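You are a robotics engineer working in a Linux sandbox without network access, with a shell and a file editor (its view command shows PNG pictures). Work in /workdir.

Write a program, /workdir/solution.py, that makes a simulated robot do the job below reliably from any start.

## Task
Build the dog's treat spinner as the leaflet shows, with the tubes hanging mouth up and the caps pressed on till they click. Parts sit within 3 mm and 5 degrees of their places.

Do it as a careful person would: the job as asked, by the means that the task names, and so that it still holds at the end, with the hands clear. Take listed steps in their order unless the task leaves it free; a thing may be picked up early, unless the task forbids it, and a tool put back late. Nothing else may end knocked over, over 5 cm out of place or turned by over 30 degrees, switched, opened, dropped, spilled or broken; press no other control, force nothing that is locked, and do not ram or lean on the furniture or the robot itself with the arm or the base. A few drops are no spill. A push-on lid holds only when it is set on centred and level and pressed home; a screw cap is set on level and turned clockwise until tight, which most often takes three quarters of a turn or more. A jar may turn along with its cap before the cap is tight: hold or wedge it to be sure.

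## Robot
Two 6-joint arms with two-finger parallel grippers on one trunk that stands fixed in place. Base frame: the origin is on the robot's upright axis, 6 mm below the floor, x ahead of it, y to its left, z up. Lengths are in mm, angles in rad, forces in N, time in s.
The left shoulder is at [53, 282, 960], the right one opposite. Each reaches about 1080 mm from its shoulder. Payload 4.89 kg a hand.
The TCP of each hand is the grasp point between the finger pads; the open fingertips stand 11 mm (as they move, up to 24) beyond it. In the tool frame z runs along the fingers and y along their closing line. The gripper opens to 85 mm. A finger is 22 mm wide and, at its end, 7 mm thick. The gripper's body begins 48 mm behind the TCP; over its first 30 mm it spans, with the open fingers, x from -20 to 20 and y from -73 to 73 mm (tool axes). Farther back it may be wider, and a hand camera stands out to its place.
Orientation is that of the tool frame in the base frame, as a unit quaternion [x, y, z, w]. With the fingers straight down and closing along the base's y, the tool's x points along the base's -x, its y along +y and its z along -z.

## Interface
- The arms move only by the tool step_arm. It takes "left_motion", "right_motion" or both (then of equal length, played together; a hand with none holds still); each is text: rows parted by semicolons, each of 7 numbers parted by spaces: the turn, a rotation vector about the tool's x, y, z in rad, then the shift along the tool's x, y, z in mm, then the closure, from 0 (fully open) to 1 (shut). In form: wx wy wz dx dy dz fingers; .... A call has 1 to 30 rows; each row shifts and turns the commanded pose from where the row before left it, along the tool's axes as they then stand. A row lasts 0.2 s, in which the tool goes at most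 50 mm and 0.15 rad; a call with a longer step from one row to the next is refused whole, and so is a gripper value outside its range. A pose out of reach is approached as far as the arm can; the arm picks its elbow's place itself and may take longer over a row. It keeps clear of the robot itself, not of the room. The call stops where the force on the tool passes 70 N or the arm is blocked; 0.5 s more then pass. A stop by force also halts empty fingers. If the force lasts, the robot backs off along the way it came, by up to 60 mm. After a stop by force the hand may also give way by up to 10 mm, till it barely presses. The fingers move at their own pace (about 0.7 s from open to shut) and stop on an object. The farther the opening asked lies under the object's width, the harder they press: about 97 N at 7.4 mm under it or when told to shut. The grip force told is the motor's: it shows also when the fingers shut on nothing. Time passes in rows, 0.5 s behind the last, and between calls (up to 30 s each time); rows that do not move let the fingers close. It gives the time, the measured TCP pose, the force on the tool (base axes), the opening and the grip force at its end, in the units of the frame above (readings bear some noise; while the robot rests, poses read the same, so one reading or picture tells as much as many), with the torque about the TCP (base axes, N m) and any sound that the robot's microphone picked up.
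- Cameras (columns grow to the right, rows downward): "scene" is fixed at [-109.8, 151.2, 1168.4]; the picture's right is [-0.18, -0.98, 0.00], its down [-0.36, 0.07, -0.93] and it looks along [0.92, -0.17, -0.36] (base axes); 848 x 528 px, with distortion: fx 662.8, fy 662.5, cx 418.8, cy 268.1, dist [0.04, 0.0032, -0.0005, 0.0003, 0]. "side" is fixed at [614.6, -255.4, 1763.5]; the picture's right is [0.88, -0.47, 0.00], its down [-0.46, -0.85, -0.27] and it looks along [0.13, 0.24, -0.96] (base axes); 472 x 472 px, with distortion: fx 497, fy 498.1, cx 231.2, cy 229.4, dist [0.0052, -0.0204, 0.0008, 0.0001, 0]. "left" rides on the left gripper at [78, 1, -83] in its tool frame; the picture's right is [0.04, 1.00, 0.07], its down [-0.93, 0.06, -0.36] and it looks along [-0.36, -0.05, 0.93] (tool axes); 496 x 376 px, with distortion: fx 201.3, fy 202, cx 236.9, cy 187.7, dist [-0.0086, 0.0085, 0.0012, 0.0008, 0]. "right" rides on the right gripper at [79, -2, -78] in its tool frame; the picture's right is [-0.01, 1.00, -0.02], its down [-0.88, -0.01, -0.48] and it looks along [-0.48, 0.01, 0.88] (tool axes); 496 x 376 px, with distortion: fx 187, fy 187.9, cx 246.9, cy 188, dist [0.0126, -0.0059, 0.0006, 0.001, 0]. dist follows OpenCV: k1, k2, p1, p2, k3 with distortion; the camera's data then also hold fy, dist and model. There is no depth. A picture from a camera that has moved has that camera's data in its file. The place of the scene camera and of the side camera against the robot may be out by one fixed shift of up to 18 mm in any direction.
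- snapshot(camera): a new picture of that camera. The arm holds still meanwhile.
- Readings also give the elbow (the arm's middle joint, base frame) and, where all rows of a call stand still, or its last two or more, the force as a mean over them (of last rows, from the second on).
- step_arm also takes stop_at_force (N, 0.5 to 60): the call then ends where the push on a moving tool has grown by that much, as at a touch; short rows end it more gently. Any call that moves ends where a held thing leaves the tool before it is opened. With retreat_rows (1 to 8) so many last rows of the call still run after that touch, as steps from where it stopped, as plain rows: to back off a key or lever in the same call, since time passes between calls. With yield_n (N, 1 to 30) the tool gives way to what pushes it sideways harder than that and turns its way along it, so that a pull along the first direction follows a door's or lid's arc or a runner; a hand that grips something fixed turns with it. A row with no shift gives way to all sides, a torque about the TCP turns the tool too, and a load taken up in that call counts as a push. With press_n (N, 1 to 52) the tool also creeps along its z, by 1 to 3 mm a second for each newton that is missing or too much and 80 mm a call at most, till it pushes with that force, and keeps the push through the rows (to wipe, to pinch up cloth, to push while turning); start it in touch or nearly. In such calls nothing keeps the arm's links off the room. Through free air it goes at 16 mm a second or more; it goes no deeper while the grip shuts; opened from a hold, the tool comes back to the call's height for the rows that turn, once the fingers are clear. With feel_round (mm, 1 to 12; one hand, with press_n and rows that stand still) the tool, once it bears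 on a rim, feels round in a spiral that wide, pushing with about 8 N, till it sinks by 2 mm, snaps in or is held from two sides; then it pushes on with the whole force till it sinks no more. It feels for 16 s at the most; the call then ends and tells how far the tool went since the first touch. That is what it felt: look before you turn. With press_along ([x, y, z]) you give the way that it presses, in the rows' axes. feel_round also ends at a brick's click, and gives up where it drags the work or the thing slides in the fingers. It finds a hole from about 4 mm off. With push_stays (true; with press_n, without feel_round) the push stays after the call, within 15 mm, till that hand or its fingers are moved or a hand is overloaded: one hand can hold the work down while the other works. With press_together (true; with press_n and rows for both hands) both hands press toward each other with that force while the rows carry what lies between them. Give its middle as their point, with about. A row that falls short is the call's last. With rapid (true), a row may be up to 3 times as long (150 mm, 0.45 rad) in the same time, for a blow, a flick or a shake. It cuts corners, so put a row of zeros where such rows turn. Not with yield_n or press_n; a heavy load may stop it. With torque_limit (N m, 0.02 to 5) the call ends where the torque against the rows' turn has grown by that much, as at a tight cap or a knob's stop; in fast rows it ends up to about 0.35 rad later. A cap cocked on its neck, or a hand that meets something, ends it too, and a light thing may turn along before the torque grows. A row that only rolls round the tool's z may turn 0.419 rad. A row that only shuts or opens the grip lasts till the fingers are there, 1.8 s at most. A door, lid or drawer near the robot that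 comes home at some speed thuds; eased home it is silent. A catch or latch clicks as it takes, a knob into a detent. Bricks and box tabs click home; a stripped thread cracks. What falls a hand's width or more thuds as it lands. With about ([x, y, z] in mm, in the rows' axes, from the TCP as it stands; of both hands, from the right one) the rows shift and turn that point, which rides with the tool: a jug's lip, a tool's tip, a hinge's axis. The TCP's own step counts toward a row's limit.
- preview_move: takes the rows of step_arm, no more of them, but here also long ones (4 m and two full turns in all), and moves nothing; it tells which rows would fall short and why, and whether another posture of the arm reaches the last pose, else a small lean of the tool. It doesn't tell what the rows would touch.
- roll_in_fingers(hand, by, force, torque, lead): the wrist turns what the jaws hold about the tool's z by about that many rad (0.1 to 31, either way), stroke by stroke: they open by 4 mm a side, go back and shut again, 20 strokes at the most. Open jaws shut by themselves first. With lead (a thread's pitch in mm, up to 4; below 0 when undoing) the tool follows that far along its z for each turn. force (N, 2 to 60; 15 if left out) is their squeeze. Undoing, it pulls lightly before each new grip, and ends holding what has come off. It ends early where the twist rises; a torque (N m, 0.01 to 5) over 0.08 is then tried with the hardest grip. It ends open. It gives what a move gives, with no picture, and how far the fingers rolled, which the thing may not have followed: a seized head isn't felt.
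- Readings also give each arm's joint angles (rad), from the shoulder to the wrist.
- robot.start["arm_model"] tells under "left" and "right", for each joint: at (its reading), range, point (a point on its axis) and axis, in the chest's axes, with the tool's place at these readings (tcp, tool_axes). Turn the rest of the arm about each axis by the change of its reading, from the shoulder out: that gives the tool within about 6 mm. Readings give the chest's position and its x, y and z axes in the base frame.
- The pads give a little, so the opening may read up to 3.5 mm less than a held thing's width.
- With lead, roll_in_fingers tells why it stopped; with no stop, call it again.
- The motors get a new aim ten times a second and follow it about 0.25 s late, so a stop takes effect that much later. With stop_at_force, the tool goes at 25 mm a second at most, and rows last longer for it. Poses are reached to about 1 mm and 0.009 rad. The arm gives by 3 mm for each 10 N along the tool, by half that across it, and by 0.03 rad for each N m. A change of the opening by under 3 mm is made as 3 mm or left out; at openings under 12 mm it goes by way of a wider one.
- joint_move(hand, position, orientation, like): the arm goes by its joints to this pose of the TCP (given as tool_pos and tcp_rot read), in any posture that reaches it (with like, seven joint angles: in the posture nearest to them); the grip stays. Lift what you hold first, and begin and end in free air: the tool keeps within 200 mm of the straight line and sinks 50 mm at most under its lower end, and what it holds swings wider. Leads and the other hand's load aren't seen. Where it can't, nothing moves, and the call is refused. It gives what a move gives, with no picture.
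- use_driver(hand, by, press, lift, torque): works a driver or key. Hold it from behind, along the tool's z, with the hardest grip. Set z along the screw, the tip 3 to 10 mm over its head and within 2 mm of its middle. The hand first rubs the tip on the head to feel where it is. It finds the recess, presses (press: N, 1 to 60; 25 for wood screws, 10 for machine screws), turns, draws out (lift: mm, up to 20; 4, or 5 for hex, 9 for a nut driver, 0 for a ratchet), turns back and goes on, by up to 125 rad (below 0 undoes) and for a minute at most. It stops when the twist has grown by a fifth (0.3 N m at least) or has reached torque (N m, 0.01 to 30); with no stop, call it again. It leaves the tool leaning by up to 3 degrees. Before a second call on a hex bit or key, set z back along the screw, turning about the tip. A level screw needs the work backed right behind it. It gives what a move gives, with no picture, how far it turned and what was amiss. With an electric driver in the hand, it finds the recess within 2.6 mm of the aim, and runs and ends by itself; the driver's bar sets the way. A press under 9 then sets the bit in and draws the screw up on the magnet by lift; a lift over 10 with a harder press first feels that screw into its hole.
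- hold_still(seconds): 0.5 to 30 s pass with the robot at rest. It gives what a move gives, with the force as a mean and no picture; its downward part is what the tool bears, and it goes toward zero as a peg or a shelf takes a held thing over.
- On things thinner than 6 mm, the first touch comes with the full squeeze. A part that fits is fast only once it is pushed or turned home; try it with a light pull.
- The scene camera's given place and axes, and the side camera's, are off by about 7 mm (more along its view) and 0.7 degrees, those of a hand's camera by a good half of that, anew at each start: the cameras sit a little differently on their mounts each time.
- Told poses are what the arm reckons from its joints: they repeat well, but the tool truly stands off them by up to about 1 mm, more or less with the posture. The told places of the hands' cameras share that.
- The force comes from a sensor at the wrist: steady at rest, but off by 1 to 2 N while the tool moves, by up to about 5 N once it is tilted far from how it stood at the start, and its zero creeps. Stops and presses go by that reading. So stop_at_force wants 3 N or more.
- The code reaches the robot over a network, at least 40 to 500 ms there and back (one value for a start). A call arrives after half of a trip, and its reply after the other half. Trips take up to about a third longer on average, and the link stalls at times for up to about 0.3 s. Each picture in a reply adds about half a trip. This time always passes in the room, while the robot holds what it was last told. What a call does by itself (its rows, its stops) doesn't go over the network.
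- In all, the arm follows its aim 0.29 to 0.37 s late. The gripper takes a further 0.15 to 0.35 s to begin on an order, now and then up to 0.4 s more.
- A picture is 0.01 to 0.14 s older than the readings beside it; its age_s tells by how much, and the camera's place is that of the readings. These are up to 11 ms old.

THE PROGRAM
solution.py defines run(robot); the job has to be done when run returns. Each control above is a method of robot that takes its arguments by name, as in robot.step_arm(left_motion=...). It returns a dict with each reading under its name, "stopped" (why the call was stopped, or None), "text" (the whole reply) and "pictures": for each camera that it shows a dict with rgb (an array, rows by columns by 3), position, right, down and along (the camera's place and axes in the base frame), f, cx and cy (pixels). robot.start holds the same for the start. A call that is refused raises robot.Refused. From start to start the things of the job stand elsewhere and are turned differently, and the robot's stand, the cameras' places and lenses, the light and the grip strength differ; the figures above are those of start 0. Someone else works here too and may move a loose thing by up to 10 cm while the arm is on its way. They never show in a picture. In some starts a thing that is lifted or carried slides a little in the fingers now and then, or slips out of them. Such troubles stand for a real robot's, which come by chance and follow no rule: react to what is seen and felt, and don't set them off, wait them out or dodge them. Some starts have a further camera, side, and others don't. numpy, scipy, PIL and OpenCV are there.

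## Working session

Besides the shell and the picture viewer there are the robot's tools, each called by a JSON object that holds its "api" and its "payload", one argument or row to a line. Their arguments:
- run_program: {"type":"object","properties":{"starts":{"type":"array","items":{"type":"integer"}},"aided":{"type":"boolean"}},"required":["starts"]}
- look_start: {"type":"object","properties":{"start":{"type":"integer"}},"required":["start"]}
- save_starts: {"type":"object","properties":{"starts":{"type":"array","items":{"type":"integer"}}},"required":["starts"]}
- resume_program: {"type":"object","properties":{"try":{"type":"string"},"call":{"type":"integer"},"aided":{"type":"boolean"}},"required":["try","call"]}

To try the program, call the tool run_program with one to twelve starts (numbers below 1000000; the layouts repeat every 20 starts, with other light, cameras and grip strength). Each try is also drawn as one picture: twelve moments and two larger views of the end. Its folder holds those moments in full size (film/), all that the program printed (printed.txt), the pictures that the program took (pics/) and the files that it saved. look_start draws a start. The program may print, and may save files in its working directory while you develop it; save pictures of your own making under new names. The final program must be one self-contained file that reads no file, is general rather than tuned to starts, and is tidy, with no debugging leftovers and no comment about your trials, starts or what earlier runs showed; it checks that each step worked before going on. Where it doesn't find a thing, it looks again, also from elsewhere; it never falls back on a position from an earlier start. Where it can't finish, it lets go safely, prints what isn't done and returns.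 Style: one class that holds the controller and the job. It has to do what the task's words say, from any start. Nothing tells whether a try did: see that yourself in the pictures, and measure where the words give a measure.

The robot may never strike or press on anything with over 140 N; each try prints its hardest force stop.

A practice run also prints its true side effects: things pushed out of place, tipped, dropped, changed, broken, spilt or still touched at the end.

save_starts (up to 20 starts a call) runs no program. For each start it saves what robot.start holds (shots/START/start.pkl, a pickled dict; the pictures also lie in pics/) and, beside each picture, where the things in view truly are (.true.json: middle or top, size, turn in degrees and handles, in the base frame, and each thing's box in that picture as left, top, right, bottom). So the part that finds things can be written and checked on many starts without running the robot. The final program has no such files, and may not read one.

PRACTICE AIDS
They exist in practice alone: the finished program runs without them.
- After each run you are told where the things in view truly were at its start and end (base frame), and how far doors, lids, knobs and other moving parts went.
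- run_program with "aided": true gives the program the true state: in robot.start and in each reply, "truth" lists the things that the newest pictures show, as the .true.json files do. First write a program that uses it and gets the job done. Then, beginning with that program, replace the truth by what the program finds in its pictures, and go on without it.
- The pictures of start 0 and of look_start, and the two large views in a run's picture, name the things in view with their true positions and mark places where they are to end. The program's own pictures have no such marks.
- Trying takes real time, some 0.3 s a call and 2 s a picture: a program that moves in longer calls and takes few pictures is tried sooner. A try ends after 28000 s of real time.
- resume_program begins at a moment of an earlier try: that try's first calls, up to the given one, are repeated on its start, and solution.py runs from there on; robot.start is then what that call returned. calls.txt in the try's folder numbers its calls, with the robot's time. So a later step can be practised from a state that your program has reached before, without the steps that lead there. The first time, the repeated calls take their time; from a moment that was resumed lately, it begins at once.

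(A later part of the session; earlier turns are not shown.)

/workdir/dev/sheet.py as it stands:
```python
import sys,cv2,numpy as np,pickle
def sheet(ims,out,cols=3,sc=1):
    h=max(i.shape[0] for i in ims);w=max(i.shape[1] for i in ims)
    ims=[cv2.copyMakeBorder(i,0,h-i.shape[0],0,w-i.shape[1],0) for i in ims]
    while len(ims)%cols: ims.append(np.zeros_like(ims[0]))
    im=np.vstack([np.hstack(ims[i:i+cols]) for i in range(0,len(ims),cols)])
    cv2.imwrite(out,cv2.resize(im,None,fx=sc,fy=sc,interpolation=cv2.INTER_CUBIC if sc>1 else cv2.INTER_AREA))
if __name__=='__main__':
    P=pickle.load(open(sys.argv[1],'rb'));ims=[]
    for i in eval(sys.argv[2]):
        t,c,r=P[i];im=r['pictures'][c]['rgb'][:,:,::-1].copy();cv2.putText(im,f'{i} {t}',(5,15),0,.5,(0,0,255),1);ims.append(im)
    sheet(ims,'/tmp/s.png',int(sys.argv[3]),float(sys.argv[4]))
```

```bash
cd /workdir && cat dev/c_ctl.py
```

```text
class Setback(Exception):
    """A step did not go as planned."""


class TreatSpinner:
    """The controller of both arms and the job that they do."""

    def __init__(self, robot):
        self.robot = robot
        self.readings = robot.start
        self.aim = {hand: self.tool(hand) for hand in HANDS}
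        self.aim_known = {hand: False for hand in HANDS}
        self.closure = {hand: 0.0 for hand in HANDS}
        self.camera_mount = {hand: None for hand in HANDS}
        self.camera_fix = {hand: 0 * CAMERA_DOUBT for hand in HANDS}
        self.neutral = {hand: np.ones(3) for hand in HANDS}
        self.scale = 1.0
        self.table = 740.0
        self.leaflet = None
        self.base = None
        self.order = None
        self.loose = []
        self.clutter = []
        self.fitted = []
        self.held = None
        self.clicked = False

    # ------------------------------------------------------------------------ moving

    def tool(self, hand):
        rotation = Rotation.from_quat(self.readings[f"{hand}_tcp_rot"]).as_matrix()
        return make_pose(self.readings[f"{hand}_tool_pos"], rotation)

    def opening(self, hand):
        return self.readings[f"{hand}_grip_width"]

    def force(self, hand):
        return np.array(self.readings[f"{hand}_contact_force"])

    def play(self, hand, poses, **options):
        """Leads the hand through poses, a row each, and tells why it stopped early, if it did."""
        for first in range(0, len(poses), 30):
            rows = []
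            for pose in poses[first:first + 30]:
                step = inverse(self.aim[hand]) @ pose
                row = [*turn_vector(step[:3, :3]), *step[:3, 3], self.closure[hand]]
                rows.append(" ".join(f"{value:.6f}" for value in row))
                self.aim[hand] = pose
            self.readings = self.robot.step_arm(**{f"{hand}_motion": "; ".join(rows)}, **options)
            self.clicked |= any(word in str(self.readings.get("heard")) for word in ("snap", "click"))
            if self.readings["stopped"]:
                break
        disturbed = bool(self.readings["stopped"]) or "press_n" in options
        miss = inverse(self.aim[hand]) @ self.tool(hand)
        share = 0.5 if self.aim_known[hand] and not disturbed and norm(miss[:3, 3]) < 2 else 1.0
        self.aim[hand] = self.aim[hand] @ make_pose(share * miss[:3, 3], turn(share * turn_vector(miss[:3, :3])))
        self.aim_known[hand] = not disturbed
        if self.held and self.opening(self.held.hand) < self.held.width - 7:
            kind, self.held = self.held.part.kind, None
            raise Setback(f"a {kind} slipped out of the fingers")
        return self.readings["stopped"]

    def glide(self, hand, goal, stride=45.0, **options):
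        """Moves straight to a pose."""
        return self.play(hand, between(self.aim[hand], goal, stride), **options)

    def set_opening(self, hand, opening):
        """Asks for an opening; the fingers go there with the next move."""
        self.closure[hand] = float(np.clip(1 - opening / FULL_OPENING, 0, 1))

    def furniture(self):
        """The table, the leaflet, the stands in line with it and the counter beyond the table's end."""
        frame = self.leaflet
        return [block(frame, (-410, -490, -90), (1600, 500, 0)),
                block(sheet_of(frame), (-214, -10, -150), (214, SHEET_HEIGHT + 4, 3)),
                block(frame @ make_pose(-100 * Y, turn(-8 * DEG * X)), (205, 0, 0), (1500, 200, 276)),
                block(frame, (-2200, -195, -700), (-400, 700, 345)),
                block(frame, (-2200, -160, 0), (-750, 700, 600))]

    def solids(self, parts, skip=None):
        return [body for part in parts if part is not skip for body in solids_of(part, self.scale)]

    def obstacles(self):
        """What a travelling hand keeps clear of, wherever things may have been moved on the table."""
        layer = block(self.leaflet, (-400, -480, 0), (1600, 0, FLIGHT_LEVEL - 12))
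        return self.furniture() + self.clutter + [layer]

    def clearance(self, hand, poses, spheres, bodies, other_arm=True):
        """For each tool pose, the arm's least distance from the solids and the other arm."""
        centres, radii = arm_spheres(hand, np.asarray(poses), spheres)
        least = np.full(len(centres), 60.0)
        low, high = centres.min((0, 1)), centres.max((0, 1))
        for body in bodies:
            middle = body.pose[:3, 3]
            if norm(middle - np.clip(middle, low, high)) < norm(body.half) + 120:
                least = np.minimum(least, (distance_to(body, centres) - radii).min(1))
        if not other_arm:
            return least
        outline = np.array([(0, 0, -20, 60), (0, 0, -90, 78), (88, 0, -98, 30), (0, 0, -170, 55), (0, 0, -245, 65)])
        other, other_radii = arm_spheres(OTHER[hand], self.tool(OTHER[hand])[None], outline)
        thick = radii > 10
        apart = norm(centres[:, thick, None] - other[0]) - radii[thick, None] - other_radii
        return np.minimum(least, apart.min((1, 2)) - 15)

    def load_spheres(self, hand):
        """The spheres of the hand as it is, or is about to be, with what it holds."""
        spheres = hand_spheres(self.opening(hand))
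        if self.held and self.held.hand == hand:
            return np.vstack([spheres, part_spheres(self.held.part.kind, self.held.in_tool, self.scale)])
        asked = FULL_OPENING * (1 - self.closure[hand])
        return spheres if abs(asked - self.opening(hand)) < 3 else np.vstack([spheres, hand_spheres(asked)])

    def route(self, hand, goal):
        """The rows of a free way to a pose: straight if possible, else up, across and down."""
        start, spheres, bodies = self.aim[hand], self.load_spheres(hand), self.obstacles()
        at_start, at_goal = self.clearance(hand, [start, goal], spheres, bodies)
        back = -self.leaflet[:3, 1]
        detours = sorted(product((0, 35, 70, 110, 160, 220), (0, 70, 160, 280)), key=sum)
        for margin, detour, long_way in product((11, 5), [None] + detours, (False, True)):
            if detour is None:
                legs = [(start, goal, long_way)]
            else:
                level = max(start[2, 3], goal[2, 3]) + detour[0]
                up, down = (shifted(pose, (level - pose[2, 3]) * Z) for pose in (start, goal))
                out, home = shifted(up, detour[1] * back), shifted(down, detour[1] * back)
                up, down = (shifted(pose, min(level - pose[2, 3], 70) * Z) for pose in (start, goal))
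                corners = [start, up, out, home, down, goal] if detour[1] else [start, out, home, goal]
                legs = [(a, b, long_way and a is out) for a, b in zip(corners, corners[1:])]
            legs = [leg for leg in legs if leg[2] or sum(pose_gap(*leg[:2])) > 1e-3] or legs[:1]
            way = np.array([start] + [pose for a, b, long in legs for pose in between(a, b, 20, long)])
            arm = posture(hand, way)
            if arm.strain.max() > max(1.0, arm.strain[0], arm.strain[-1]) + 0.04 or \
                    np.abs(np.diff(arm.roll)).max() > 0.6:
                continue
            eased = np.minimum(at_start + 0.1 * norm(way[:, :3, 3] - start[:3, 3]),
                               at_goal + 0.1 * norm(way[:, :3, 3] - goal[:3, 3])) - 3
            if np.all(self.clearance(hand, way, spheres, bodies) >= np.minimum(margin, eased)):
                return [pose for a, b, long in legs for pose in between(a, b, 45, long) + [b]][:-1]
        raise Setback(f"no free way for the {hand} hand")

    def travel(self, hand, goal):
        """Goes to a pose through free air."""
        stopped = self.play(hand, self.route(hand, goal))
        distance, angle = pose_gap(self.tool(hand), goal)
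        if stopped or distance > 8 or angle > 4 * DEG:
            raise Setback(f"the {hand} hand fell short by {distance:.0f} mm ({stopped})")

    def travel_to_best(self, hand, poses, costs, margin):
        """Goes to the cheapest of the poses that is in reach and has this much room."""
        poses = np.array(poses)
        strain = posture(hand, poses).strain
        ranked = [i for i in np.argsort(np.array(costs) + 0.3 * strain) if strain[i] < 0.9]
        spheres, bodies, failures = self.load_spheres(hand), self.obstacles(), 0
        for first in range(0, len(ranked), 40):
            batch = poses[ranked[first:first + 40]]
            for pose in batch[self.clearance(hand, batch, spheres, bodies) >= margin][:2]:
                try:
                    return self.travel(hand, pose)
                except Setback:
                    failures += 1
                    if failures > 4:
                        raise
        raise Setback(f"no room for the {hand} hand")

    def park(self, hand):
        """Takes the hand out of the other's way."""
        spots = [np.array([x, SIDE[hand] * y, self.table + z])
                 for x, y, z in product((330, 400, 470), (250, 330, 400, 470), (340, 420))]
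        if min(norm(self.tool(hand)[:3, 3] - spot) for spot in spots) > 6:
            costs = [norm(spot - (400, SIDE[hand] * 470, self.table + 340)) / 100 for spot in spots]
            self.travel_to_best(hand, [make_pose(spot, DOWN) for spot in spots], costs, 45)

    def face(self, hand, target, distance, twist=0.0, swing=(0, 0, 0)):
        """Points the hand's camera at a target, as near to the given distance and attitude as it can."""
        poses, costs = [], []
        for more_twist, lean_x, lean_y in product(np.arange(-90, 91, 30) * DEG, np.arange(-30, 31, 15) * DEG,
                                                  np.arange(-45, 16, 15) * DEG):
            rotation = hand_rotation(twist + more_twist, np.add(swing, (lean_x, lean_y, 0)))
            for farther in (0, 35, 80, 140):
                poses.append(make_pose(target - rotation @ (CAMERA_PLACE + (distance + farther) * FREE_RAY), rotation))
                costs.append(0.5 * abs(more_twist) + np.hypot(lean_x, lean_y) + farther / 160)
        self.travel_to_best(hand, poses, costs, 15)
```

```bash
cd /workdir && cat dev/d_see.py
```

```text
    # ------------------------------------------------------------------------ seeing

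    def look(self, hand):
        """A new picture from a hand's camera."""
        return self.prepare(hand, self.robot.snapshot(camera=hand)["pictures"][hand])

    def prepare(self, hand, picture):
        view = make_view(hand, picture)
        correct_view(view, self.camera_fix[hand])
        if self.camera_mount[hand] is None:
            self.camera_mount[hand] = inverse(self.tool(hand)) @ view.told
        view.tool = view.told @ inverse(self.camera_mount[hand])
        arms = [arm_spheres(name, self.tool(name)[None], self.load_spheres(name)) for name in HANDS]
        centres, radii = np.vstack([arm[0][0] for arm in arms]), np.hstack([arm[1] for arm in arms])
        apart = norm(centres - view.told[:3, 3]) > radii + 38
        view.robot = centres[apart], radii[apart]
        mask_robot(view)
        neutral = neutral_colour(view, None if self.leaflet is None else self.work_area(0, 15).reshape(-1, 3))
        if neutral is not None:
            self.neutral[hand] = neutral
        find_colours(view, self.neutral[hand])
        return view

    def work_area(self, height, step):
        """A grid at a height over the part of the table that lies in front of the stands."""
        return grid_over(shifted(self.leaflet, height * Z), (-400, -485), (900, -60), step)

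    def seat(self, kind, index):
        """The pose of a part in the finished spinner, counted from the left."""
        top = SIZE["base"][2] / 2 - SOCKET[2] + SIZE["post"][2]
        height = {"post": top - SIZE["post"][2] / 2, "tube": top - SLOT_DEPTH + PIN_RADIUS - PIN_HEIGHT,
                  "cap": top - CAP_OVERLAP + SIZE["cap"][2] / 2}[kind]
        along = (index - (1 if kind == "tube" else 1.5)) * PITCH
        return self.base.pose @ make_pose(self.scale * np.array([along, 0, height]))

    def seated(self, kind, index):
        return make_part(kind, self.seat(kind, index), self.order[index] if kind == "tube" else None)

    def assembly(self, without=None):
        return [self.base] + [self.seated(*place) for place in self.fitted if place != without]

    def find_base(self, views):
        """The empty base, roughly, wherever it lies ahead of the robot."""
        grid = grid_over(make_pose((self.table + SIZE["base"][2]) * Z), (300, -700), (1300, 700), 5)
        fill = filled(views, "wood", grid)
        fits = [fit_edges(views, [make_part("base", shifted(pose, -SIZE["base"] * Z / 2))], scale,
                          (9, 9, 8), (0, 0, 2), grow=0.03, fixes=self.camera_fix)
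                for scale in (0.96, 1.04) for pose in find_rectangles(fill, grid, SIZE["base"][:2] * scale, 3, 0.2)]
        best = max(fits, key=lambda fit: fit.support, default=None)
        return best if best and best.support > 0.4 else None

    def find_leaflet(self, views):
        """The leaflet, which stands somewhere behind the base and faces the robot."""
        foot = np.array([*self.base.pose[:2, 3], self.table])
        frames = [make_pose(foot, turn(yaw * DEG * Z)) for yaw in range(-150, -29, 6)]
        poses = [make_pose(spot, frame[:3, :3]) for frame in frames
                 for spot in grid_over(frame, (-400, 120), (200, 440), 12).reshape(-1, 3)]
        scores = match_leaflet(views, poses, 22)
        leaflet, match = max((refine_leaflet(views, poses[i], 4) for i in np.argsort(-scores)[:3]),
                             key=lambda found: found[1])
        return leaflet if match > 0.5 else None

    def survey(self):
        """Finds the base and the leaflet from high above the table."""
        for x, y, lean in ((610, 0, 20), (520, 0, 12), (680, -110, 25), (680, 90, 25)):
            for hand in sorted(HANDS, key=lambda name: SIDE[name] * (self.aim[name][1, 3] - y)):
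                high = shifted(self.aim[hand], max(1075 - self.aim[hand][2, 3], 0) * Z)
                goal = make_pose((x, y + 170 * SIDE[hand], 1075), hand_rotation(0, -lean * DEG * Y))
                self.play(hand, between(self.aim[hand], high) + between(high, goal))
            views = [self.look(hand) for hand in HANDS]
            found = self.find_base(views)
            if found:
                self.take_base(found)
                self.leaflet = self.find_leaflet(views)
                if self.leaflet is not None:
                    return
        raise Setback("the base and the leaflet were not found")

    def take_base(self, fit):
        self.base, self.scale = make_part("base", fit.pose), fit.scale
        self.table = fit.pose[2, 3] - SIZE["base"][2] * fit.scale / 2

    def circle_base(self, hand, count=6):
        """Pictures of the base from several sides."""
        side, views = SIDE[hand], []
        self.park(OTHER[hand])
        for distance, twist, swing in ((290, 0, (0, -35)), (290, 0, (-35, 0)), (240, 0, (0, 0)), (230, -90, (-40, 0)),
                                       (240, -75, (0, -10)), (240, 80, (0, -10)))[:count]:
            self.face(hand, self.base.pose[:3, 3] + 16 * Z, distance, side * twist * DEG,
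                      DEG * np.array([side * swing[0], swing[1], 0]))
            views.append(self.look(hand))
        return views

    def calibrate(self):
        """Measures the base, the kit's scale and the cameras' mounts, and reads the leaflet."""
        self.survey()
        views = [view for hand in HANDS for view in self.circle_base(hand)]
        for shift in (8, 4, 2):
            fit = fit_edges(views, [self.base], self.scale, [shift] * 3, (0, 0, 1), grow=0.02, fixes=self.camera_fix)
            self.take_base(fit)
            self.camera_fix = fit.fixes
            for view in views:
                correct_view(view, fit.fixes[view.camera])
                mask_robot(view)
        if fit.support < 0.5 or sorted(fit.supports)[2] < 0.35:
            self.camera_fix = {hand: 0 * CAMERA_DOUBT for hand in HANDS}
            raise Setback("the pictures of the base disagree")
        self.leaflet[2, 3] = self.table
        for _ in range(2):
            self.leaflet, _ = refine_leaflet(views, self.leaflet, 0)
        if self.base.pose[:3, 0] @ self.leaflet[:3, 0] < 0:
            self.base.pose = self.base.pose @ HALF_TURN
        orders = [order for order in (read_order(view, self.leaflet) for view in views) if order]
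        if len(orders) < 2:
            raise Setback("the leaflet could not be read")
        self.order = max(orders, key=orders.count)

    def locate_base(self, views):
        """Brings the base's pose up to date; tells whether it was found."""
        blockers = self.solids(self.loose)
        fit = fit_edges(views, self.assembly(), self.scale, (2, 2, 0), (0, 0, 0.7), blockers)
        if fit.support < 0.45:
            top = self.base.pose @ make_pose(SIZE["base"] * self.scale * Z / 2)
            grid = grid_over(top, (-330, -260), (330, 260), 4)
            for pose in find_rectangles(filled(views, "any", grid), grid, SIZE["base"][:2] * self.scale, 2, 0.1):
                move = (pose if pose[:3, 0] @ top[:3, 0] > 0 else pose @ HALF_TURN) @ inverse(top)
                parts = [make_part(part.kind, move @ part.pose, part.colour) for part in self.assembly()]
                other = fit_edges(views, parts, self.scale, (8, 8, 0), (0, 0, 3), blockers)
                fit = max(fit, other, key=lambda found: found.support)
        if fit.support > 0.36 and fit.count > 40:
            self.base.pose = fit.pose
        return self.base.pose is fit.pose

    def locate(self, part, view):
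        """Brings a loose part's pose up to date."""
        fit = fit_edges([view], [part], self.scale, (2, 2, 0), (0, 0, 2.5), self.solids(self.loose + self.assembly(), part))
        if fit.support < 0.75 * SURE[part.kind] or pose_gap(fit.pose, part.pose)[0] > 6:
            raise Setback(f"a {part.kind} is no longer where it was")
        part.pose = fit.pose

    def locate_held(self, view):
        """Brings the held part's pose in the fingers up to date."""
        held = self.held
        part = make_part(held.part.kind, view.tool @ held.in_tool, held.part.colour)
        roll = 2 * (part.kind == "tube")
        fit = fit_edges([view], [part], self.scale, (2, 0.5, 2), (roll, 2, roll), axes=view.tool[:3, :3], masked=False)
        m = inverse(view.tool) @ fit.pose @ inverse(held.in_tool)
        print("   held", np.round(m[:3, 3], 1), np.round(turn_vector(m[:3, :3]) / DEG, 1), round(fit.support, 2))

    def is_seated(self, place, views):
        """Whether the views show a part in its place in the spinner."""
        part = self.seated(*place)
        fit = fit_edges(views, [part], self.scale, (1, 1, 2), (1.5, 1.5, 1.5), self.solids(self.assembly(place)))
        distance, angle = pose_gap(fit.pose, part.pose)
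        return fit.support > 0.55 * SURE[part.kind] and distance < 3 and angle < 5 * DEG

    def look_over_table(self, hand, aside):
        """Pictures of the hand's half of the table."""
        views = []
        self.park(OTHER[hand])
        for u, v in {"left": ((-260, -250), (-130, -400), (90, -320)),
                     "right": ((610, -380), (460, -240), (310, -400))}[hand]:
            self.face(hand, carry(self.leaflet, (u + aside, v + aside, 0)), 340)
            views.append(self.look(hand))
        return views

    def find_resting(self, views, kind, colour, count):
        """Up to so many parts of a kind that lie on the table the usual way."""
        size = np.abs(REST[kind] @ SIZE[kind]) * self.scale
        grid, blockers = self.work_area(size[2] - 3, 3), self.solids(self.loose + self.assembly())
        fill = filled(views, colour, grid) * np.all([distance_to(body, grid) > 2 for body in blockers], 0)
        found = []
        for top in find_rectangles(fill, grid, size[:2], count + 8, 0.2):
            middle = np.array([*top[:2, 3], self.table + size[2] / 2])
            poses = [make_pose(middle, turn(yaw * DEG * Z) @ top[:3, :3] @ REST[kind])
                     for yaw in {"post": (0, 180), "tube": range(0, 180, 20), "cap": (0,)}[kind]]
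            fits = [fit_edges(nearest_views(views, middle, 4), [make_part(kind, pose, colour)], self.scale,
                              (2.5, 2.5, 0), (0, 0, 6), blockers) for pose in poses]
            found.append(max(fits, key=lambda fit: fit.support))
        parts = []
        for fit in sorted(found, key=lambda fit: -fit.support):
            if fit.support > SURE[kind] and all(pose_gap(fit.pose, part.pose)[0] > 20 for part in parts):
                parts.append(make_part(kind, fit.pose, colour))
        return parts[:count]

    def find_clutter(self, views):
        """Boxes round the coloured things on the table that are no part of the kit."""
        known, boxes = self.solids(self.loose + self.assembly()), []
        for height in (12, 40, 70, 100):
            grid = self.work_area(height, 4)[:-10]
            unknown = np.all([distance_to(body, grid * (1, 1, 0) + body.pose[2, 3] * Z) > 9 for body in known], 0)
            labels, count = ndimage.label((filled(views, "any", grid) > 0.35) & unknown)
            for points in (grid[labels == label] for label in range(1, count + 1)):
                (x, y), size, angle = cv2.minAreaRect(points[:, :2].astype(np.float32))
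                if min(size) > 10 and len(points) > 20 and carry(inverse(self.leaflet), (x, y, 0))[1] > -460:
                    boxes.append(solid(make_pose((x, y, self.table), turn(angle * DEG * Z)),
                                       (size[0] / 2 + 2, size[1] / 2 + 2, height + 25)))
        return boxes

    def missing(self, kind, colour):
        """How many parts of a kind are neither mounted nor known to lie somewhere."""
        known = [part for part in self.loose + self.assembly() if (part.kind, part.colour) == (kind, colour)]
        return (1 if kind == "tube" else 4) - len(known)

    def scan(self, aside=0.0):
        """Finds the base, the loose parts and all else on the table anew."""
        views = [view for hand in HANDS for view in self.look_over_table(hand, aside)]
        self.loose = []
        if not self.locate_base(nearest_views(views, self.base.pose[:3, 3], 3)):
            raise Setback("the base is not to be seen")
        for kind, colour in KIT:
            if self.missing(kind, colour):
                self.loose += self.find_resting(views, kind, colour, self.missing(kind, colour))
        self.clutter = self.find_clutter(views)
```

```bash
cd /workdir && cat dev/e_plan.py dev/f_job.py dev/z_log.py dev/off.py
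```

```text
    # ------------------------------------------------------------------------ planning

    def above(self, hand, pose):
        """The pose at flight level from which the hand goes down to a pose; drawn back where that eases it."""
        spheres = self.load_spheres(hand)
        lowest = (carry(pose, spheres[:, :3])[:, 2] - spheres[:, 3]).min()
        high = shifted(pose, max(self.table + FLIGHT_LEVEL - lowest, 35) * Z)
        poses = np.array([shifted(high, -back * self.leaflet[:3, 1]) for back in range(0, 101, 10)])
        easy = (posture(hand, poses).strain < 0.96) & (self.clearance(hand, poses, spheres, self.furniture(), False) > 22)
        return poses[easy.argmax() if easy.any() else -1]

    def rate_poses(self, hand, poses, width, lift, skip=None, slack=0):
        """How awkward it is to grip or let go at tool poses, and to lift from them; inf where it can't be done."""
        lean = np.arccos(np.clip(-poses[:, 2, 2], -1, 1)) / DEG
        closed = hand_spheres(width)
        spheres = np.vstack([hand_spheres(width + 2 * FINGER_GAP), closed[closed[:, 3] < 4]])
        strain = np.maximum(posture(hand, poses).strain, posture(hand, shifted(poses, lift * Z)).strain)
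        costs = np.where((lean < 62 + 12 * slack) & (strain < 0.95 + 0.08 * slack), 0.8 * strain ** 2 + 0.5 * (lean / 45) ** 2, np.inf)
        table, *stands = self.furniture()
        for bodies, least, ample in (([table], 1.2, 2.2), (stands, 5, 25), (self.solids(self.assembly()), 1.5, 6),
                                     (self.solids(self.loose, skip), 1, 6), (self.clutter, -12, 8)):
            rest = np.isfinite(costs)
            if rest.any():
                room = self.clearance(hand, poses[rest], spheres, bodies, other_arm=False)
                costs[rest] += np.where(room < least - 2 * slack, np.inf, ramp(room, ample, least) * (0.5 if least > 0 else 2.5))
        return costs

    def rate_grips(self, part, pose, chosen=True):
        """For both hands and all grips, or the chosen ones, how awkward it is to hold a part at a pose."""
        grips = grips_of(part.kind, self.scale)
        poses, costs = pose @ grips.poses, np.full((2, len(grips.poses)), np.inf)
        chosen = np.broadcast_to(chosen, costs.shape) & (poses[:, 2, 2] < -0.4)
        for (row, hand), width in product(enumerate(HANDS), set(grips.widths)):
            some = chosen[row] & (grips.widths == width)
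            if some.any():
                costs[row, some] = self.rate_poses(hand, poses[some], width, LIFT[part.kind], part)
        return costs + grips.costs / 2

    def rate_mounting(self, part, place):
        """The same for a part in its place in the spinner, either way round; the camera should see under it."""
        ratings = []
        for pose in (self.seat(*place), self.seat(*place) @ HALF_TURN):
            camera_rise = (pose @ grips_of(part.kind, self.scale).poses)[:, 2, 0]
            ratings.append(self.rate_grips(part, pose) + 1.2 * np.maximum(camera_rise, 0))
        return np.minimum(*ratings)

    def free_poses(self, part):
        """Poses in which a part can be laid down on free spots of the table, the handiest first."""
        spots = grid_over(self.leaflet, (-290, -390), (430, -150), 20).reshape(-1, 3)
        bodies = self.solids(self.loose + [self.base], part) + self.clutter
        room = np.min([distance_to(body, spots + 9 * Z) for body in bodies], 0)
        room -= self.scale * {"post": 58, "tube": PIN_REACH, "cap": 25}[part.kind]
        costs = np.where(room > 8, norm(spots[:, :2] - (600, 0.4 * part.pose[1, 3])) - 4 * np.minimum(room, 35), np.inf)
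        rests = [REST[part.kind]]
        if part.pose[2, 2] < -0.5 and part.kind != "post":
            rests = [turn(90 * DEG * (Y if part.kind == "cap" else X))]
        while np.isfinite(costs.min()):
            spot = spots[costs.argmin()]
            costs[norm(spots - spot) < 75] = np.inf
            yield [make_pose(spot + np.abs(rest @ SIZE[part.kind]) * self.scale * Z / 2, turn(yaw * DEG * Z) @ rest)
                   for rest in rests for yaw in range(0, 360, 20)]

    def plan_from(self, part, costs, layover=None):
        grips, (row, index) = grips_of(part.kind, self.scale), np.unravel_index(costs.argmin(), costs.shape)
        return Record(part=part, hand=HANDS[row], grip=grips.poses[index], width=grips.widths[index],
                      cost=costs.min(), layover=layover)

    def plan(self, parts, place):
        """The best way to bring one of the parts to a place: straight, or by way of a layover on the table."""
        ratings = [(part, self.rate_grips(part, part.pose), self.rate_mounting(part, place)) for part in parts]
        best = min((self.plan_from(part, taking + mounting) for part, taking, mounting in ratings),
                   key=lambda plan: plan.cost)
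        for part, taking, mounting in sorted(ratings, key=lambda rating: rating[1].min()):
            for number, poses in enumerate(self.free_poses(part)):
                if best.cost <= taking.min() + mounting.min() + 2 or (number > 1 and np.isfinite(best.cost)):
                    break
                for pose in poses:
                    there = self.rate_grips(part, pose, np.isfinite(taking) | np.isfinite(mounting))
                    plan = self.plan_from(part, taking + there + (there + mounting).min() + 1, pose)
                    best = min(best, plan, key=lambda plan: plan.cost)
        if not np.isfinite(best.cost):
            raise Setback(f"no grip brings a {place[0]} to its place")
        return best
    # ------------------------------------------------------------------------ handling

    def lower(self, hand, goal, stride=5.0):
        """Goes down to a pose, unless the hand touches something first; tells how much is left of the way."""
        self.glide(hand, goal, stride, stop_at_force=TOUCH)
        return norm(self.tool(hand)[:3, 3] - goal[:3, 3])

    def rise(self, hand, lift):
        """Goes straight up, and on to flight level."""
        clear = shifted(self.aim[hand], lift * Z)
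        high = self.above(hand, self.aim[hand])
        way = between(self.aim[hand], clear, 12)
        self.play(hand, way + between(clear, high, 25) if high[2, 3] > clear[2, 3] else way)

    def move_fingers(self, hand, opening):
        self.set_opening(hand, opening)
        self.play(hand, [self.aim[hand]] * 2)

    def pick(self, plan):
        """Takes up a loose part, looking at it again on the way down."""
        hand, part = plan.hand, plan.part
        self.park(OTHER[hand])
        self.move_fingers(hand, plan.width + 2 * FINGER_GAP)
        self.travel(hand, self.above(hand, part.pose @ plan.grip))
        for height, stride in ((min(LIFT[part.kind], 60), 5), (0, 3)):
            self.locate(part, self.look(hand))
            if self.lower(hand, shifted(part.pose @ plan.grip, height * Z), stride) > 4:
                raise Setback(f"something is in the way over a {part.kind}")
        self.move_fingers(hand, plan.width - SQUEEZE)
        if not -5 < self.opening(hand) - plan.width < 2.5:
            raise Setback(f"the fingers missed a {part.kind}")
        miss = inverse(self.tool(hand)) @ part.pose @ plan.grip
        squeezed = make_pose(miss[:3, 3] * (X + Z), turn(turn_vector(miss[:3, :3]) * Y))
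        self.held = Record(hand=hand, part=part, width=plan.width, in_tool=squeezed @ inverse(plan.grip))
        self.loose = [other for other in self.loose if other is not part]
        self.locate_held(self.look(hand))
        self.rise(hand, LIFT[part.kind])

    def let_go(self):
        held, self.held = self.held, None
        self.move_fingers(held.hand, held.width + 2 * FINGER_GAP)
        self.rise(held.hand, LIFT[held.part.kind])

    def lay_down(self, pose):
        """Sets the held part on the table."""
        hand, part = self.held.hand, self.held.part
        self.travel(hand, self.above(hand, pose @ inverse(self.held.in_tool)))
        self.locate_held(self.look(hand))
        goal = pose @ inverse(self.held.in_tool)
        if self.lower(hand, shifted(goal, 8 * Z)) > 4 or self.lower(hand, shifted(goal, -Z), 1.5) > 6:
            raise Setback(f"something is in the way under a {part.kind}")
        part.pose = pose
        self.loose.append(part)
        self.let_go()

    def mounting_pose(self, place):
        """The tool pose that puts the held part in its place."""
        held = self.held
        poses = np.array([self.seat(*place), self.seat(*place) @ HALF_TURN]) @ inverse(held.in_tool)
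        costs = self.rate_poses(held.hand, poses, held.width, LIFT[place[0]], slack=1) + 1.2 * np.maximum(poses[:, 2, 0], 0)
        if not np.isfinite(costs.min()):
            raise Setback(f"a {place[0]} can't be mounted as it is held")
        return poses[np.argmin(costs + [0.05 * pose_gap(pose, self.aim[held.hand])[1] for pose in poses])]

    def line_up(self, place):
        """Brings the held part just over its place, checking the base and the hold on the way."""
        hand, kind = self.held.hand, place[0]
        heights = [LIFT[kind], ENTRY[kind] + 6]
        goal, low = self.mounting_pose(place), False
        self.travel(hand, self.above(hand, goal))
        for _ in range(8):
            view = self.look(hand)
            self.locate_held(view)
            if not self.locate_base([view]):
                self.rise(hand, LIFT[kind] - heights[1] if low else 0)
                if not self.locate_base(self.circle_base(hand, 3)):
                    raise Setback("the base is not to be seen")
                goal, low = self.mounting_pose(place), False
                self.travel(hand, self.above(hand, goal))
                continue
            former, goal = goal, self.mounting_pose(place)
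            distance, angle = pose_gap(former, goal)
            if distance > 5 or angle > 4 * DEG:
                self.rise(hand, LIFT[kind] - heights[1] if low else 0)
                self.travel(hand, self.above(hand, goal))
                low = False
            elif low:
                return goal
            elif any(self.lower(hand, shifted(goal, height * Z)) > 4 for height in heights):
                raise Setback(f"something is in the way under a {kind}")
            else:
                low = True
        raise Setback("the base does not keep still")

    def insert(self, place):
        """Lowers the held part into its place, feeling for it if it lands on the rim."""
        hand, kind = self.held.hand, place[0]
        goal, self.clicked = self.line_up(place), False
        self.glide(hand, shifted(goal, (ENTRY[kind] + 4) * Z))
        for feeling in (False, True, True):
            if feeling:
                self.play(hand, [self.aim[hand]] * 6, press_n=10, feel_round=4,
                          press_along=(-self.aim[hand][2, :3]).tolist())
            self.lower(hand, shifted(self.aim[hand], (goal[2, 3] - 2 - self.aim[hand][2, 3]) * Z), 1.2)
            left = self.tool(hand)[2, 3] - goal[2, 3]
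            print("   insert", place, feeling, np.round(self.base.pose[:3, :3].T @ (self.tool(hand) - goal)[:3, 3], 1), self.force(hand), self.clicked)
            if self.clicked or left < min(ENTRY[kind] - 2.5, 8):
                return
        raise Setback(f"a {kind} did not go into its place")

    def press(self, place):
        """Presses a part home from above with the shut fingers, harder each time till it clicks."""
        top = carry(self.seat(*place), SIZE[place[0]] * self.scale * Z / 2)
        poses = []
        for twist, lean in product(range(-180, 180, 15), range(-50, 51, 10)):
            rotation = hand_rotation(twist * DEG) @ turn(lean * DEG * Y)
            corner = (-11 * np.sign(round(rotation[2, 0], 2)), 0, fingertip(0))
            poses.append(make_pose(top - rotation @ corner, rotation))
        costs = np.array([self.rate_poses(hand, shifted(poses, 6 * Z), 0, 20) for hand in HANDS])
        costs += [[norm(self.aim[hand][:3, 3] - top) / 1000 + 0.05 * pose_gap(pose, self.aim[hand])[1]
                   for pose in poses] for hand in HANDS]
        if not np.isfinite(costs.min()):
            raise Setback(f"a {place[0]} is out of reach")
        row, index = np.unravel_index(costs.argmin(), costs.shape)
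        hand, on_base = HANDS[row], inverse(self.base.pose) @ poses[index]
        self.park(OTHER[hand])
        self.move_fingers(hand, 0)
        self.travel(hand, self.above(hand, poses[index]))
        if not self.locate_base([self.look(hand)]) or self.lower(hand, shifted(self.base.pose @ on_base, 14 * Z)) > 4:
            raise Setback(f"the {place[0]} to be pressed is not where it was")
        for push in (25, 45, 58):
            if not self.clicked:
                self.glide(hand, shifted(self.base.pose @ on_base, -(3 + 0.35 * push) * Z), 1.0, stop_at_force=push)
                print("   press", push, self.clicked, self.readings["stopped"], np.round((self.tool(hand) - self.base.pose @ on_base)[:3, 3], 1))
        self.rise(hand, 20)

    # ------------------------------------------------------------------------ the job

    def places(self):
        """All places in the leaflet's order. The posts go in toward the left arm, which then leans over empty sockets."""
        sockets = sorted(range(4), key=lambda index: index * self.base.pose[:2, 0] @ (-0.3, 1))
        return [*product(["post"], sockets), *product(["tube"], range(3)), *product(["cap"], range(4))]

    def mount(self, place):
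        """Brings a part to a place, or a step nearer to it."""
        wanted = self.seated(*place)
        parts = [part for part in self.loose if (part.kind, part.colour) == (wanted.kind, wanted.colour)]
        if not parts:
            raise Setback(f"no {wanted.colour} {wanted.kind} is to be seen")
        plan = self.plan(parts, place)
        print(place, plan.hand, round(plan.cost, 1), plan.layover is not None, self.readings["t"])
        self.pick(plan)
        if plan.layover is not None:
            return self.lay_down(plan.layover)
        self.insert(place)
        self.fitted.append(place)
        self.let_go()
        if place[0] == "cap" and not self.clicked:
            self.press(place)
        print("   seated", self.is_seated(place, [self.look(plan.hand)]))

    def recover(self):
        """Empties the hands, lifts them and looks at everything anew."""
        for hand in HANDS:
            if not self.held and self.opening(hand) > 3:
                self.move_fingers(hand, self.opening(hand) + FINGER_GAP)
            self.rise(hand, 45)
        if self.held:
            part = self.held.part
            for poses in self.free_poses(part):
                costs = self.rate_poses(self.held.hand, poses @ inverse(self.held.in_tool), self.held.width, LIFT[part.kind], slack=1)
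                if np.isfinite(costs.min()):
                    self.lay_down(poses[costs.argmin()])
                    break
        self.scan()

    def build(self):
        self.calibrate()
        self.scan()
        print(self.order, self.scale, self.table, len(self.loose), len(self.clutter))
        setbacks = 0
        while len(self.fitted) < 11 and setbacks < 4:
            try:
                self.mount(next(place for place in self.places() if place not in self.fitted))
            except Setback as setback:
                print("SETBACK", setback, self.readings["t"])
                setbacks += 1
                self.recover()
        views = self.circle_base("right", 3)
        print([self.is_seated(place, views) for place in self.fitted])
        for hand in HANDS:
            self.park(hand)

def run(robot):
    TreatSpinner(robot).build()


# ---- development logging (not in the final file)
import sys as _sys, pickle as _pickle, copy as _copy, time as _time
_run = run
class _Log:
    def __init__(s, robot):
        s._r = robot; s.Refused = robot.Refused; s.log = []
        s.start = s._note('start', {}, robot.start, None, [])
    def _note(s, name, kw, r, state, stack):
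        e = dict(name=name, kw=kw, reply={k: v for k, v in r.items() if k not in ('pictures', 'truth')}, truth=r.get('truth'), state=state, stack=stack,
                 pics={c: {k: v for k, v in p.items() if k != 'rgb'} | {'png': cv2.imencode('.png', p['rgb'])[1]} for c, p in (r.get('pictures') or {}).items()})
        s.log.append(e)
        return {k: v for k, v in r.items() if k != 'truth'}
    def __getattr__(s, name):
        def call(**kw):
            f = _sys._getframe(1); me = f.f_locals.get('self'); stack = []
            while f and f.f_code.co_name != 'run': stack.append(f.f_code.co_name); f = f.f_back
            state = _pickle.dumps({k: v for k, v in vars(me).items() if k not in ('robot', 'readings')} | {'readings': {k: v for k, v in me.readings.items() if k != 'pictures'}})
            return s._note(name, kw, getattr(s._r, name)(**kw), state, stack)
        return call
def run(robot):
    r = _Log(robot); t = _time.process_time()
    try: _run(r)
    finally:
        _pickle.dump(r.log, open('log.pkl', 'wb')); print('cpu', round(_time.process_time() - t), 'calls', len(r.log))
import sys,pickle,time,glob;sys.path.insert(0,'/workdir/dev');sys.path.insert(0,'/workdir')
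from core import *
import core
from sheet import sheet
np.set_printoptions(precision=2,suppress=True,linewidth=200)
def load(run):
    L=pickle.load(open(f'/workdir/runs/{run}/log.pkl','rb'))
    for i,l in enumerate(L): l['run']=run;l['i']=i
    return L
def shots(L,fn=None): return [l for l in L if l['name']=='snapshot' and (fn is None or fn in l['stack']) and ('png' in l['pics'][l['kw']['camera']] or glob.glob(f"/workdir/runs/{l['run']}/pics/{l['i']:03d}_*.png"))]
def at(l):
    st=pickle.loads(l['state']);s=TreatSpinner(Record(start=st['readings']));vars(s).update(st);return s
def pic(l):
    c=l['kw']['camera']
    if 'png' in l['pics'][c]: return dict(l['pics'][c],rgb=cv2.imdecode(l['pics'][c]['png'],1))
    return dict(l['pics'][c],rgb=cv2.imread(f"/workdir/runs/{l['run']}/pics/{l['i']:03d}_{c}.png")[:,:,::-1])
def vw(s,l):
    s.readings=pickle.loads(l['state'])['readings'];return s.prepare(l['kw']['camera'],pic(l))
def things(ls):
    T={}
    for l in ls:
        for t in l['truth'] or []: T[(t['name'],tuple(t['centre']))]=t
    return list(T.values())
NAME={'post':'forked post','cap':'keeper cap','tube':'treat tube','base':'spinner base'}
def err(p,T):
    c=[t for t in T or [] if t['name']==NAME[p.kind]]
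    if not c: return np.full(4,np.nan)
    t=min(c,key=lambda t:norm(p.pose[:3,3]-t['centre']))
    a=np.degrees(np.arctan2(p.pose[1,2],p.pose[0,2])) if p.kind=='post' and t['tilt']>45 else yaw(p.pose)
    return np.array([*(p.pose[:3,3]-t['centre']),(a-t['yaw']+90)%180-90])
def yaw(T): return np.degrees(np.arctan2(T[1,0],T[0,0]))
def draw(view,parts,scale,k=2,blockers=(),masked=True):
    im=cv2.resize((view.rgb[:,:,::-1]*(.75+.25*view.free[...,None])*255).astype(np.uint8),None,fx=k,fy=k,interpolation=cv2.INTER_CUBIC)
    for p in parts:
        t=trace_edges(view,p,scale,list(blockers)+[b for q in parts if q is not p for b in solids_of(q,scale)],3,masked)
        if not t: continue
        f=(t.rating*np.exp(-.5*(t.places/.7)**2)).max(1)
        for q,g in zip(project(view,t.points),f): cv2.circle(im,tuple(np.round((q+.5)*k-.5).astype(int)),1,(255,255,0) if g>.4 else (255,0,255),-1)
    return im
```

```bash
cd /workdir && cat dev/t5.py dev/lay.py dev/t10.py dev/sheet.py; ls runs; ls runs/008_start6 runs/007_start1
```

```text
from off import *
def calib(r,extra=True,show=True):
    L=load(r);S=shots(L,'circle_base')[:12]+(shots(L,'look_over_table')[:6] if extra else []);s=at(S[0]);s.fitted=[];s.camera_fix={h:0*CAMERA_DOUBT for h in HANDS}
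    s.table=740;s.take_base(s.find_base([vw(s,l) for l in shots(L,'survey')[-2:]]))
    for sh in (8,4,2):
        V=[vw(s,l) for l in S]
        f=fit_edges(V,[s.base],s.scale,[sh]*3,(0,0,1),grow=.02,fixes=s.camera_fix);s.take_base(f);s.camera_fix=f.fixes
    T=things(S);b=[t for t in T if t['name']=='spinner base'][0]
    print(r,err(s.base,T),'len',round(f.scale*310,1),b['size'][0],round(f.support,2),round(min(f.supports),2),'top',round(s.table+33*s.scale,1),b['foot_top_z'],round(s.table,1))
    if show:
        for x in f.fixes.values(): print('     ',x[:3],x[3:6]/DEG,x[6:7]*100,x[7:9],x[9:]*100)
    s.leaflet[2,3]=s.table;pickle.dump(s,open(f'/tmp/{r}.pkl','wb'))
if __name__=='__main__':
  for r in sorted(glob.glob('/workdir/runs/00[78]*')): calib(r.split('/')[-1])
from off import *
import geo
def layout(k):
    T=geo.truth(k)
    if k in(10,12): T=things(load(f'007_start{k}'))
    if k==12: T+=[dict(name=NAME[n],centre=c,yaw=y) for n,c,y in [('post',[600,103,747],-1),('post',[626,201,747],-8),('post',[767,108,747],-13),('post',[766,204,747],-21),('tube',[517,-346,778],176),('tube',[707,-392,778],-177),('tube',[792,-362,778],-94),('cap',[743,308,747],-72),('cap',[611,-378,747],-2),('cap',[632,-434,747],-81),('cap',[557,-254,747],-26)] if not any(norm(np.subtract(t['centre'],c))<3 for t in T)]
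    T=[t for i,t in enumerate(T) if not any(u['name']==t['name'] and norm(np.subtract(t['centre'],u['centre'])[:2])<15 for u in T[:i])]
    s=TreatSpinner(Record(start=pickle.load(open(f'/workdir/shots/{k}/start.pkl','rb'))))
    b=[t for t in T if t['name']=='spinner base'][0];s.scale=b['size'][0]/310;s.table=b['foot_top_z'][0]
    s.base=make_part('base',make_pose((*b['centre'][:2],s.table+16.5*s.scale),turn(b['yaw']*DEG*Z)))
    lf={1:(989,161,-85),3:(1129,196,-92),10:(1005,143,-91),12:(985,-25,-96),14:(1129,129,-96),7:(1089,11,-90)}.get(k)
    if not lf:
        l=[t for t in T if t['name']=='leaflet' and t['yaw']<0 and t['centre'][1]>-300]
        lf=(*l[0]['centre'][:2],l[0]['yaw']) if l else (b['centre'][0]+208,b['centre'][1]+115,-90)
    s.leaflet=make_pose((*lf[:2],s.table),turn(lf[2]*DEG*Z))
    if s.base.pose[:3,0]@s.leaflet[:3,0]<0: s.base.pose=s.base.pose@HALF_TURN
    col=list(TUBE_COLOURS)
    for kind in ('post','tube','cap'):
        for t in T:
            if t['name']==NAME[kind]: s.loose.append(make_part(kind,make_pose((*t['centre'][:2],s.table+abs(REST[kind]@SIZE[kind])[2]*s.scale/2),turn(t['yaw']*DEG*Z)@REST[kind]),col.pop() if kind=='tube' else None))
    s.order=list(np.random.default_rng(k).permutation(TUBE_COLOURS));return s
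if __name__=='__main__':
  for k in eval(sys.argv[1]):
    s=layout(k);t=time.time();out=[]
    idx=sorted(range(4),key=lambda i:-norm(s.seat('post',i)[:2,3]-(60,420)))
    for place in [('post',i) for i in idx]+[('tube',i) for i in range(3)]+[('cap',i) for i in range(4)]:
        w=s.seated(*place);o=''
        for n in range(3):
            parts=[p for p in s.loose if (p.kind,p.colour)==(w.kind,w.colour)]
            if not parts: o='none';break
            try: p=s.plan(parts,place)
            except Setback: o+='FAIL';break
            o+=f"{p.hand[0]}{np.degrees(np.arccos(min(1,-(p.part.pose@p.grip)[2,2]))):.0f}:{p.cost:.1f}"
            if p.layover is None: s.loose=[q for q in s.loose if q is not p.part];break
            p.part.pose=p.layover;o+='>'
        s.fitted.append(place);out.append(o)
    print(k,' '.join(out),f'{time.time()-t:.0f}s',flush=True)
from off import *
r=sys.argv[1];L=load(r);s=pickle.load(open(f'/tmp/{r}.pkl','rb'));S=shots(L,'scan')[:6]
V=[vw(s,l) for l in S[:6]];T=things(S)
core.SURE.update(post=0);P=s.find_resting(V,'post','wood',4);ims=[]
for i,v in enumerate(V[:3]):
    for p in P:
        c=project(v,p.pose[:3,3][None])[0]*4;ims.append(cv2.getRectSubPix(draw(v,[p],s.scale,4),(300,360),tuple(map(float,c))))
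sheet(ims,'/tmp/s.png',4,1)
import sys,cv2,numpy as np,pickle
def sheet(ims,out,cols=3,sc=1):
    h=max(i.shape[0] for i in ims);w=max(i.shape[1] for i in ims)
    ims=[cv2.copyMakeBorder(i,0,h-i.shape[0],0,w-i.shape[1],0) for i in ims]
    while len(ims)%cols: ims.append(np.zeros_like(ims[0]))
    im=np.vstack([np.hstack(ims[i:i+cols]) for i in range(0,len(ims),cols)])
    cv2.imwrite(out,cv2.resize(im,None,fx=sc,fy=sc,interpolation=cv2.INTER_CUBIC if sc>1 else cv2.INTER_AREA))
if __name__=='__main__':
    P=pickle.load(open(sys.argv[1],'rb'));ims=[]
    for i in eval(sys.argv[2]):
        t,c,r=P[i];im=r['pictures'][c]['rgb'][:,:,::-1].copy();cv2.putText(im,f'{i} {t}',(5,15),0,.5,(0,0,255),1);ims.append(im)
    sheet(ims,'/tmp/s.png',int(sys.argv[3]),float(sys.argv[4]))
003_start18
004_start18
005_start18
006_start0
006_start3
007_start1
007_start10
007_start12
007_start14
007_start3
007_start7
008_start6
runs/007_start1:
calls.txt
film
film.png
log.pkl
pics
printed.txt
solution.py

runs/008_start6:
calls.txt
film
film.png
log.pkl
pics
printed.txt
solution.py
```

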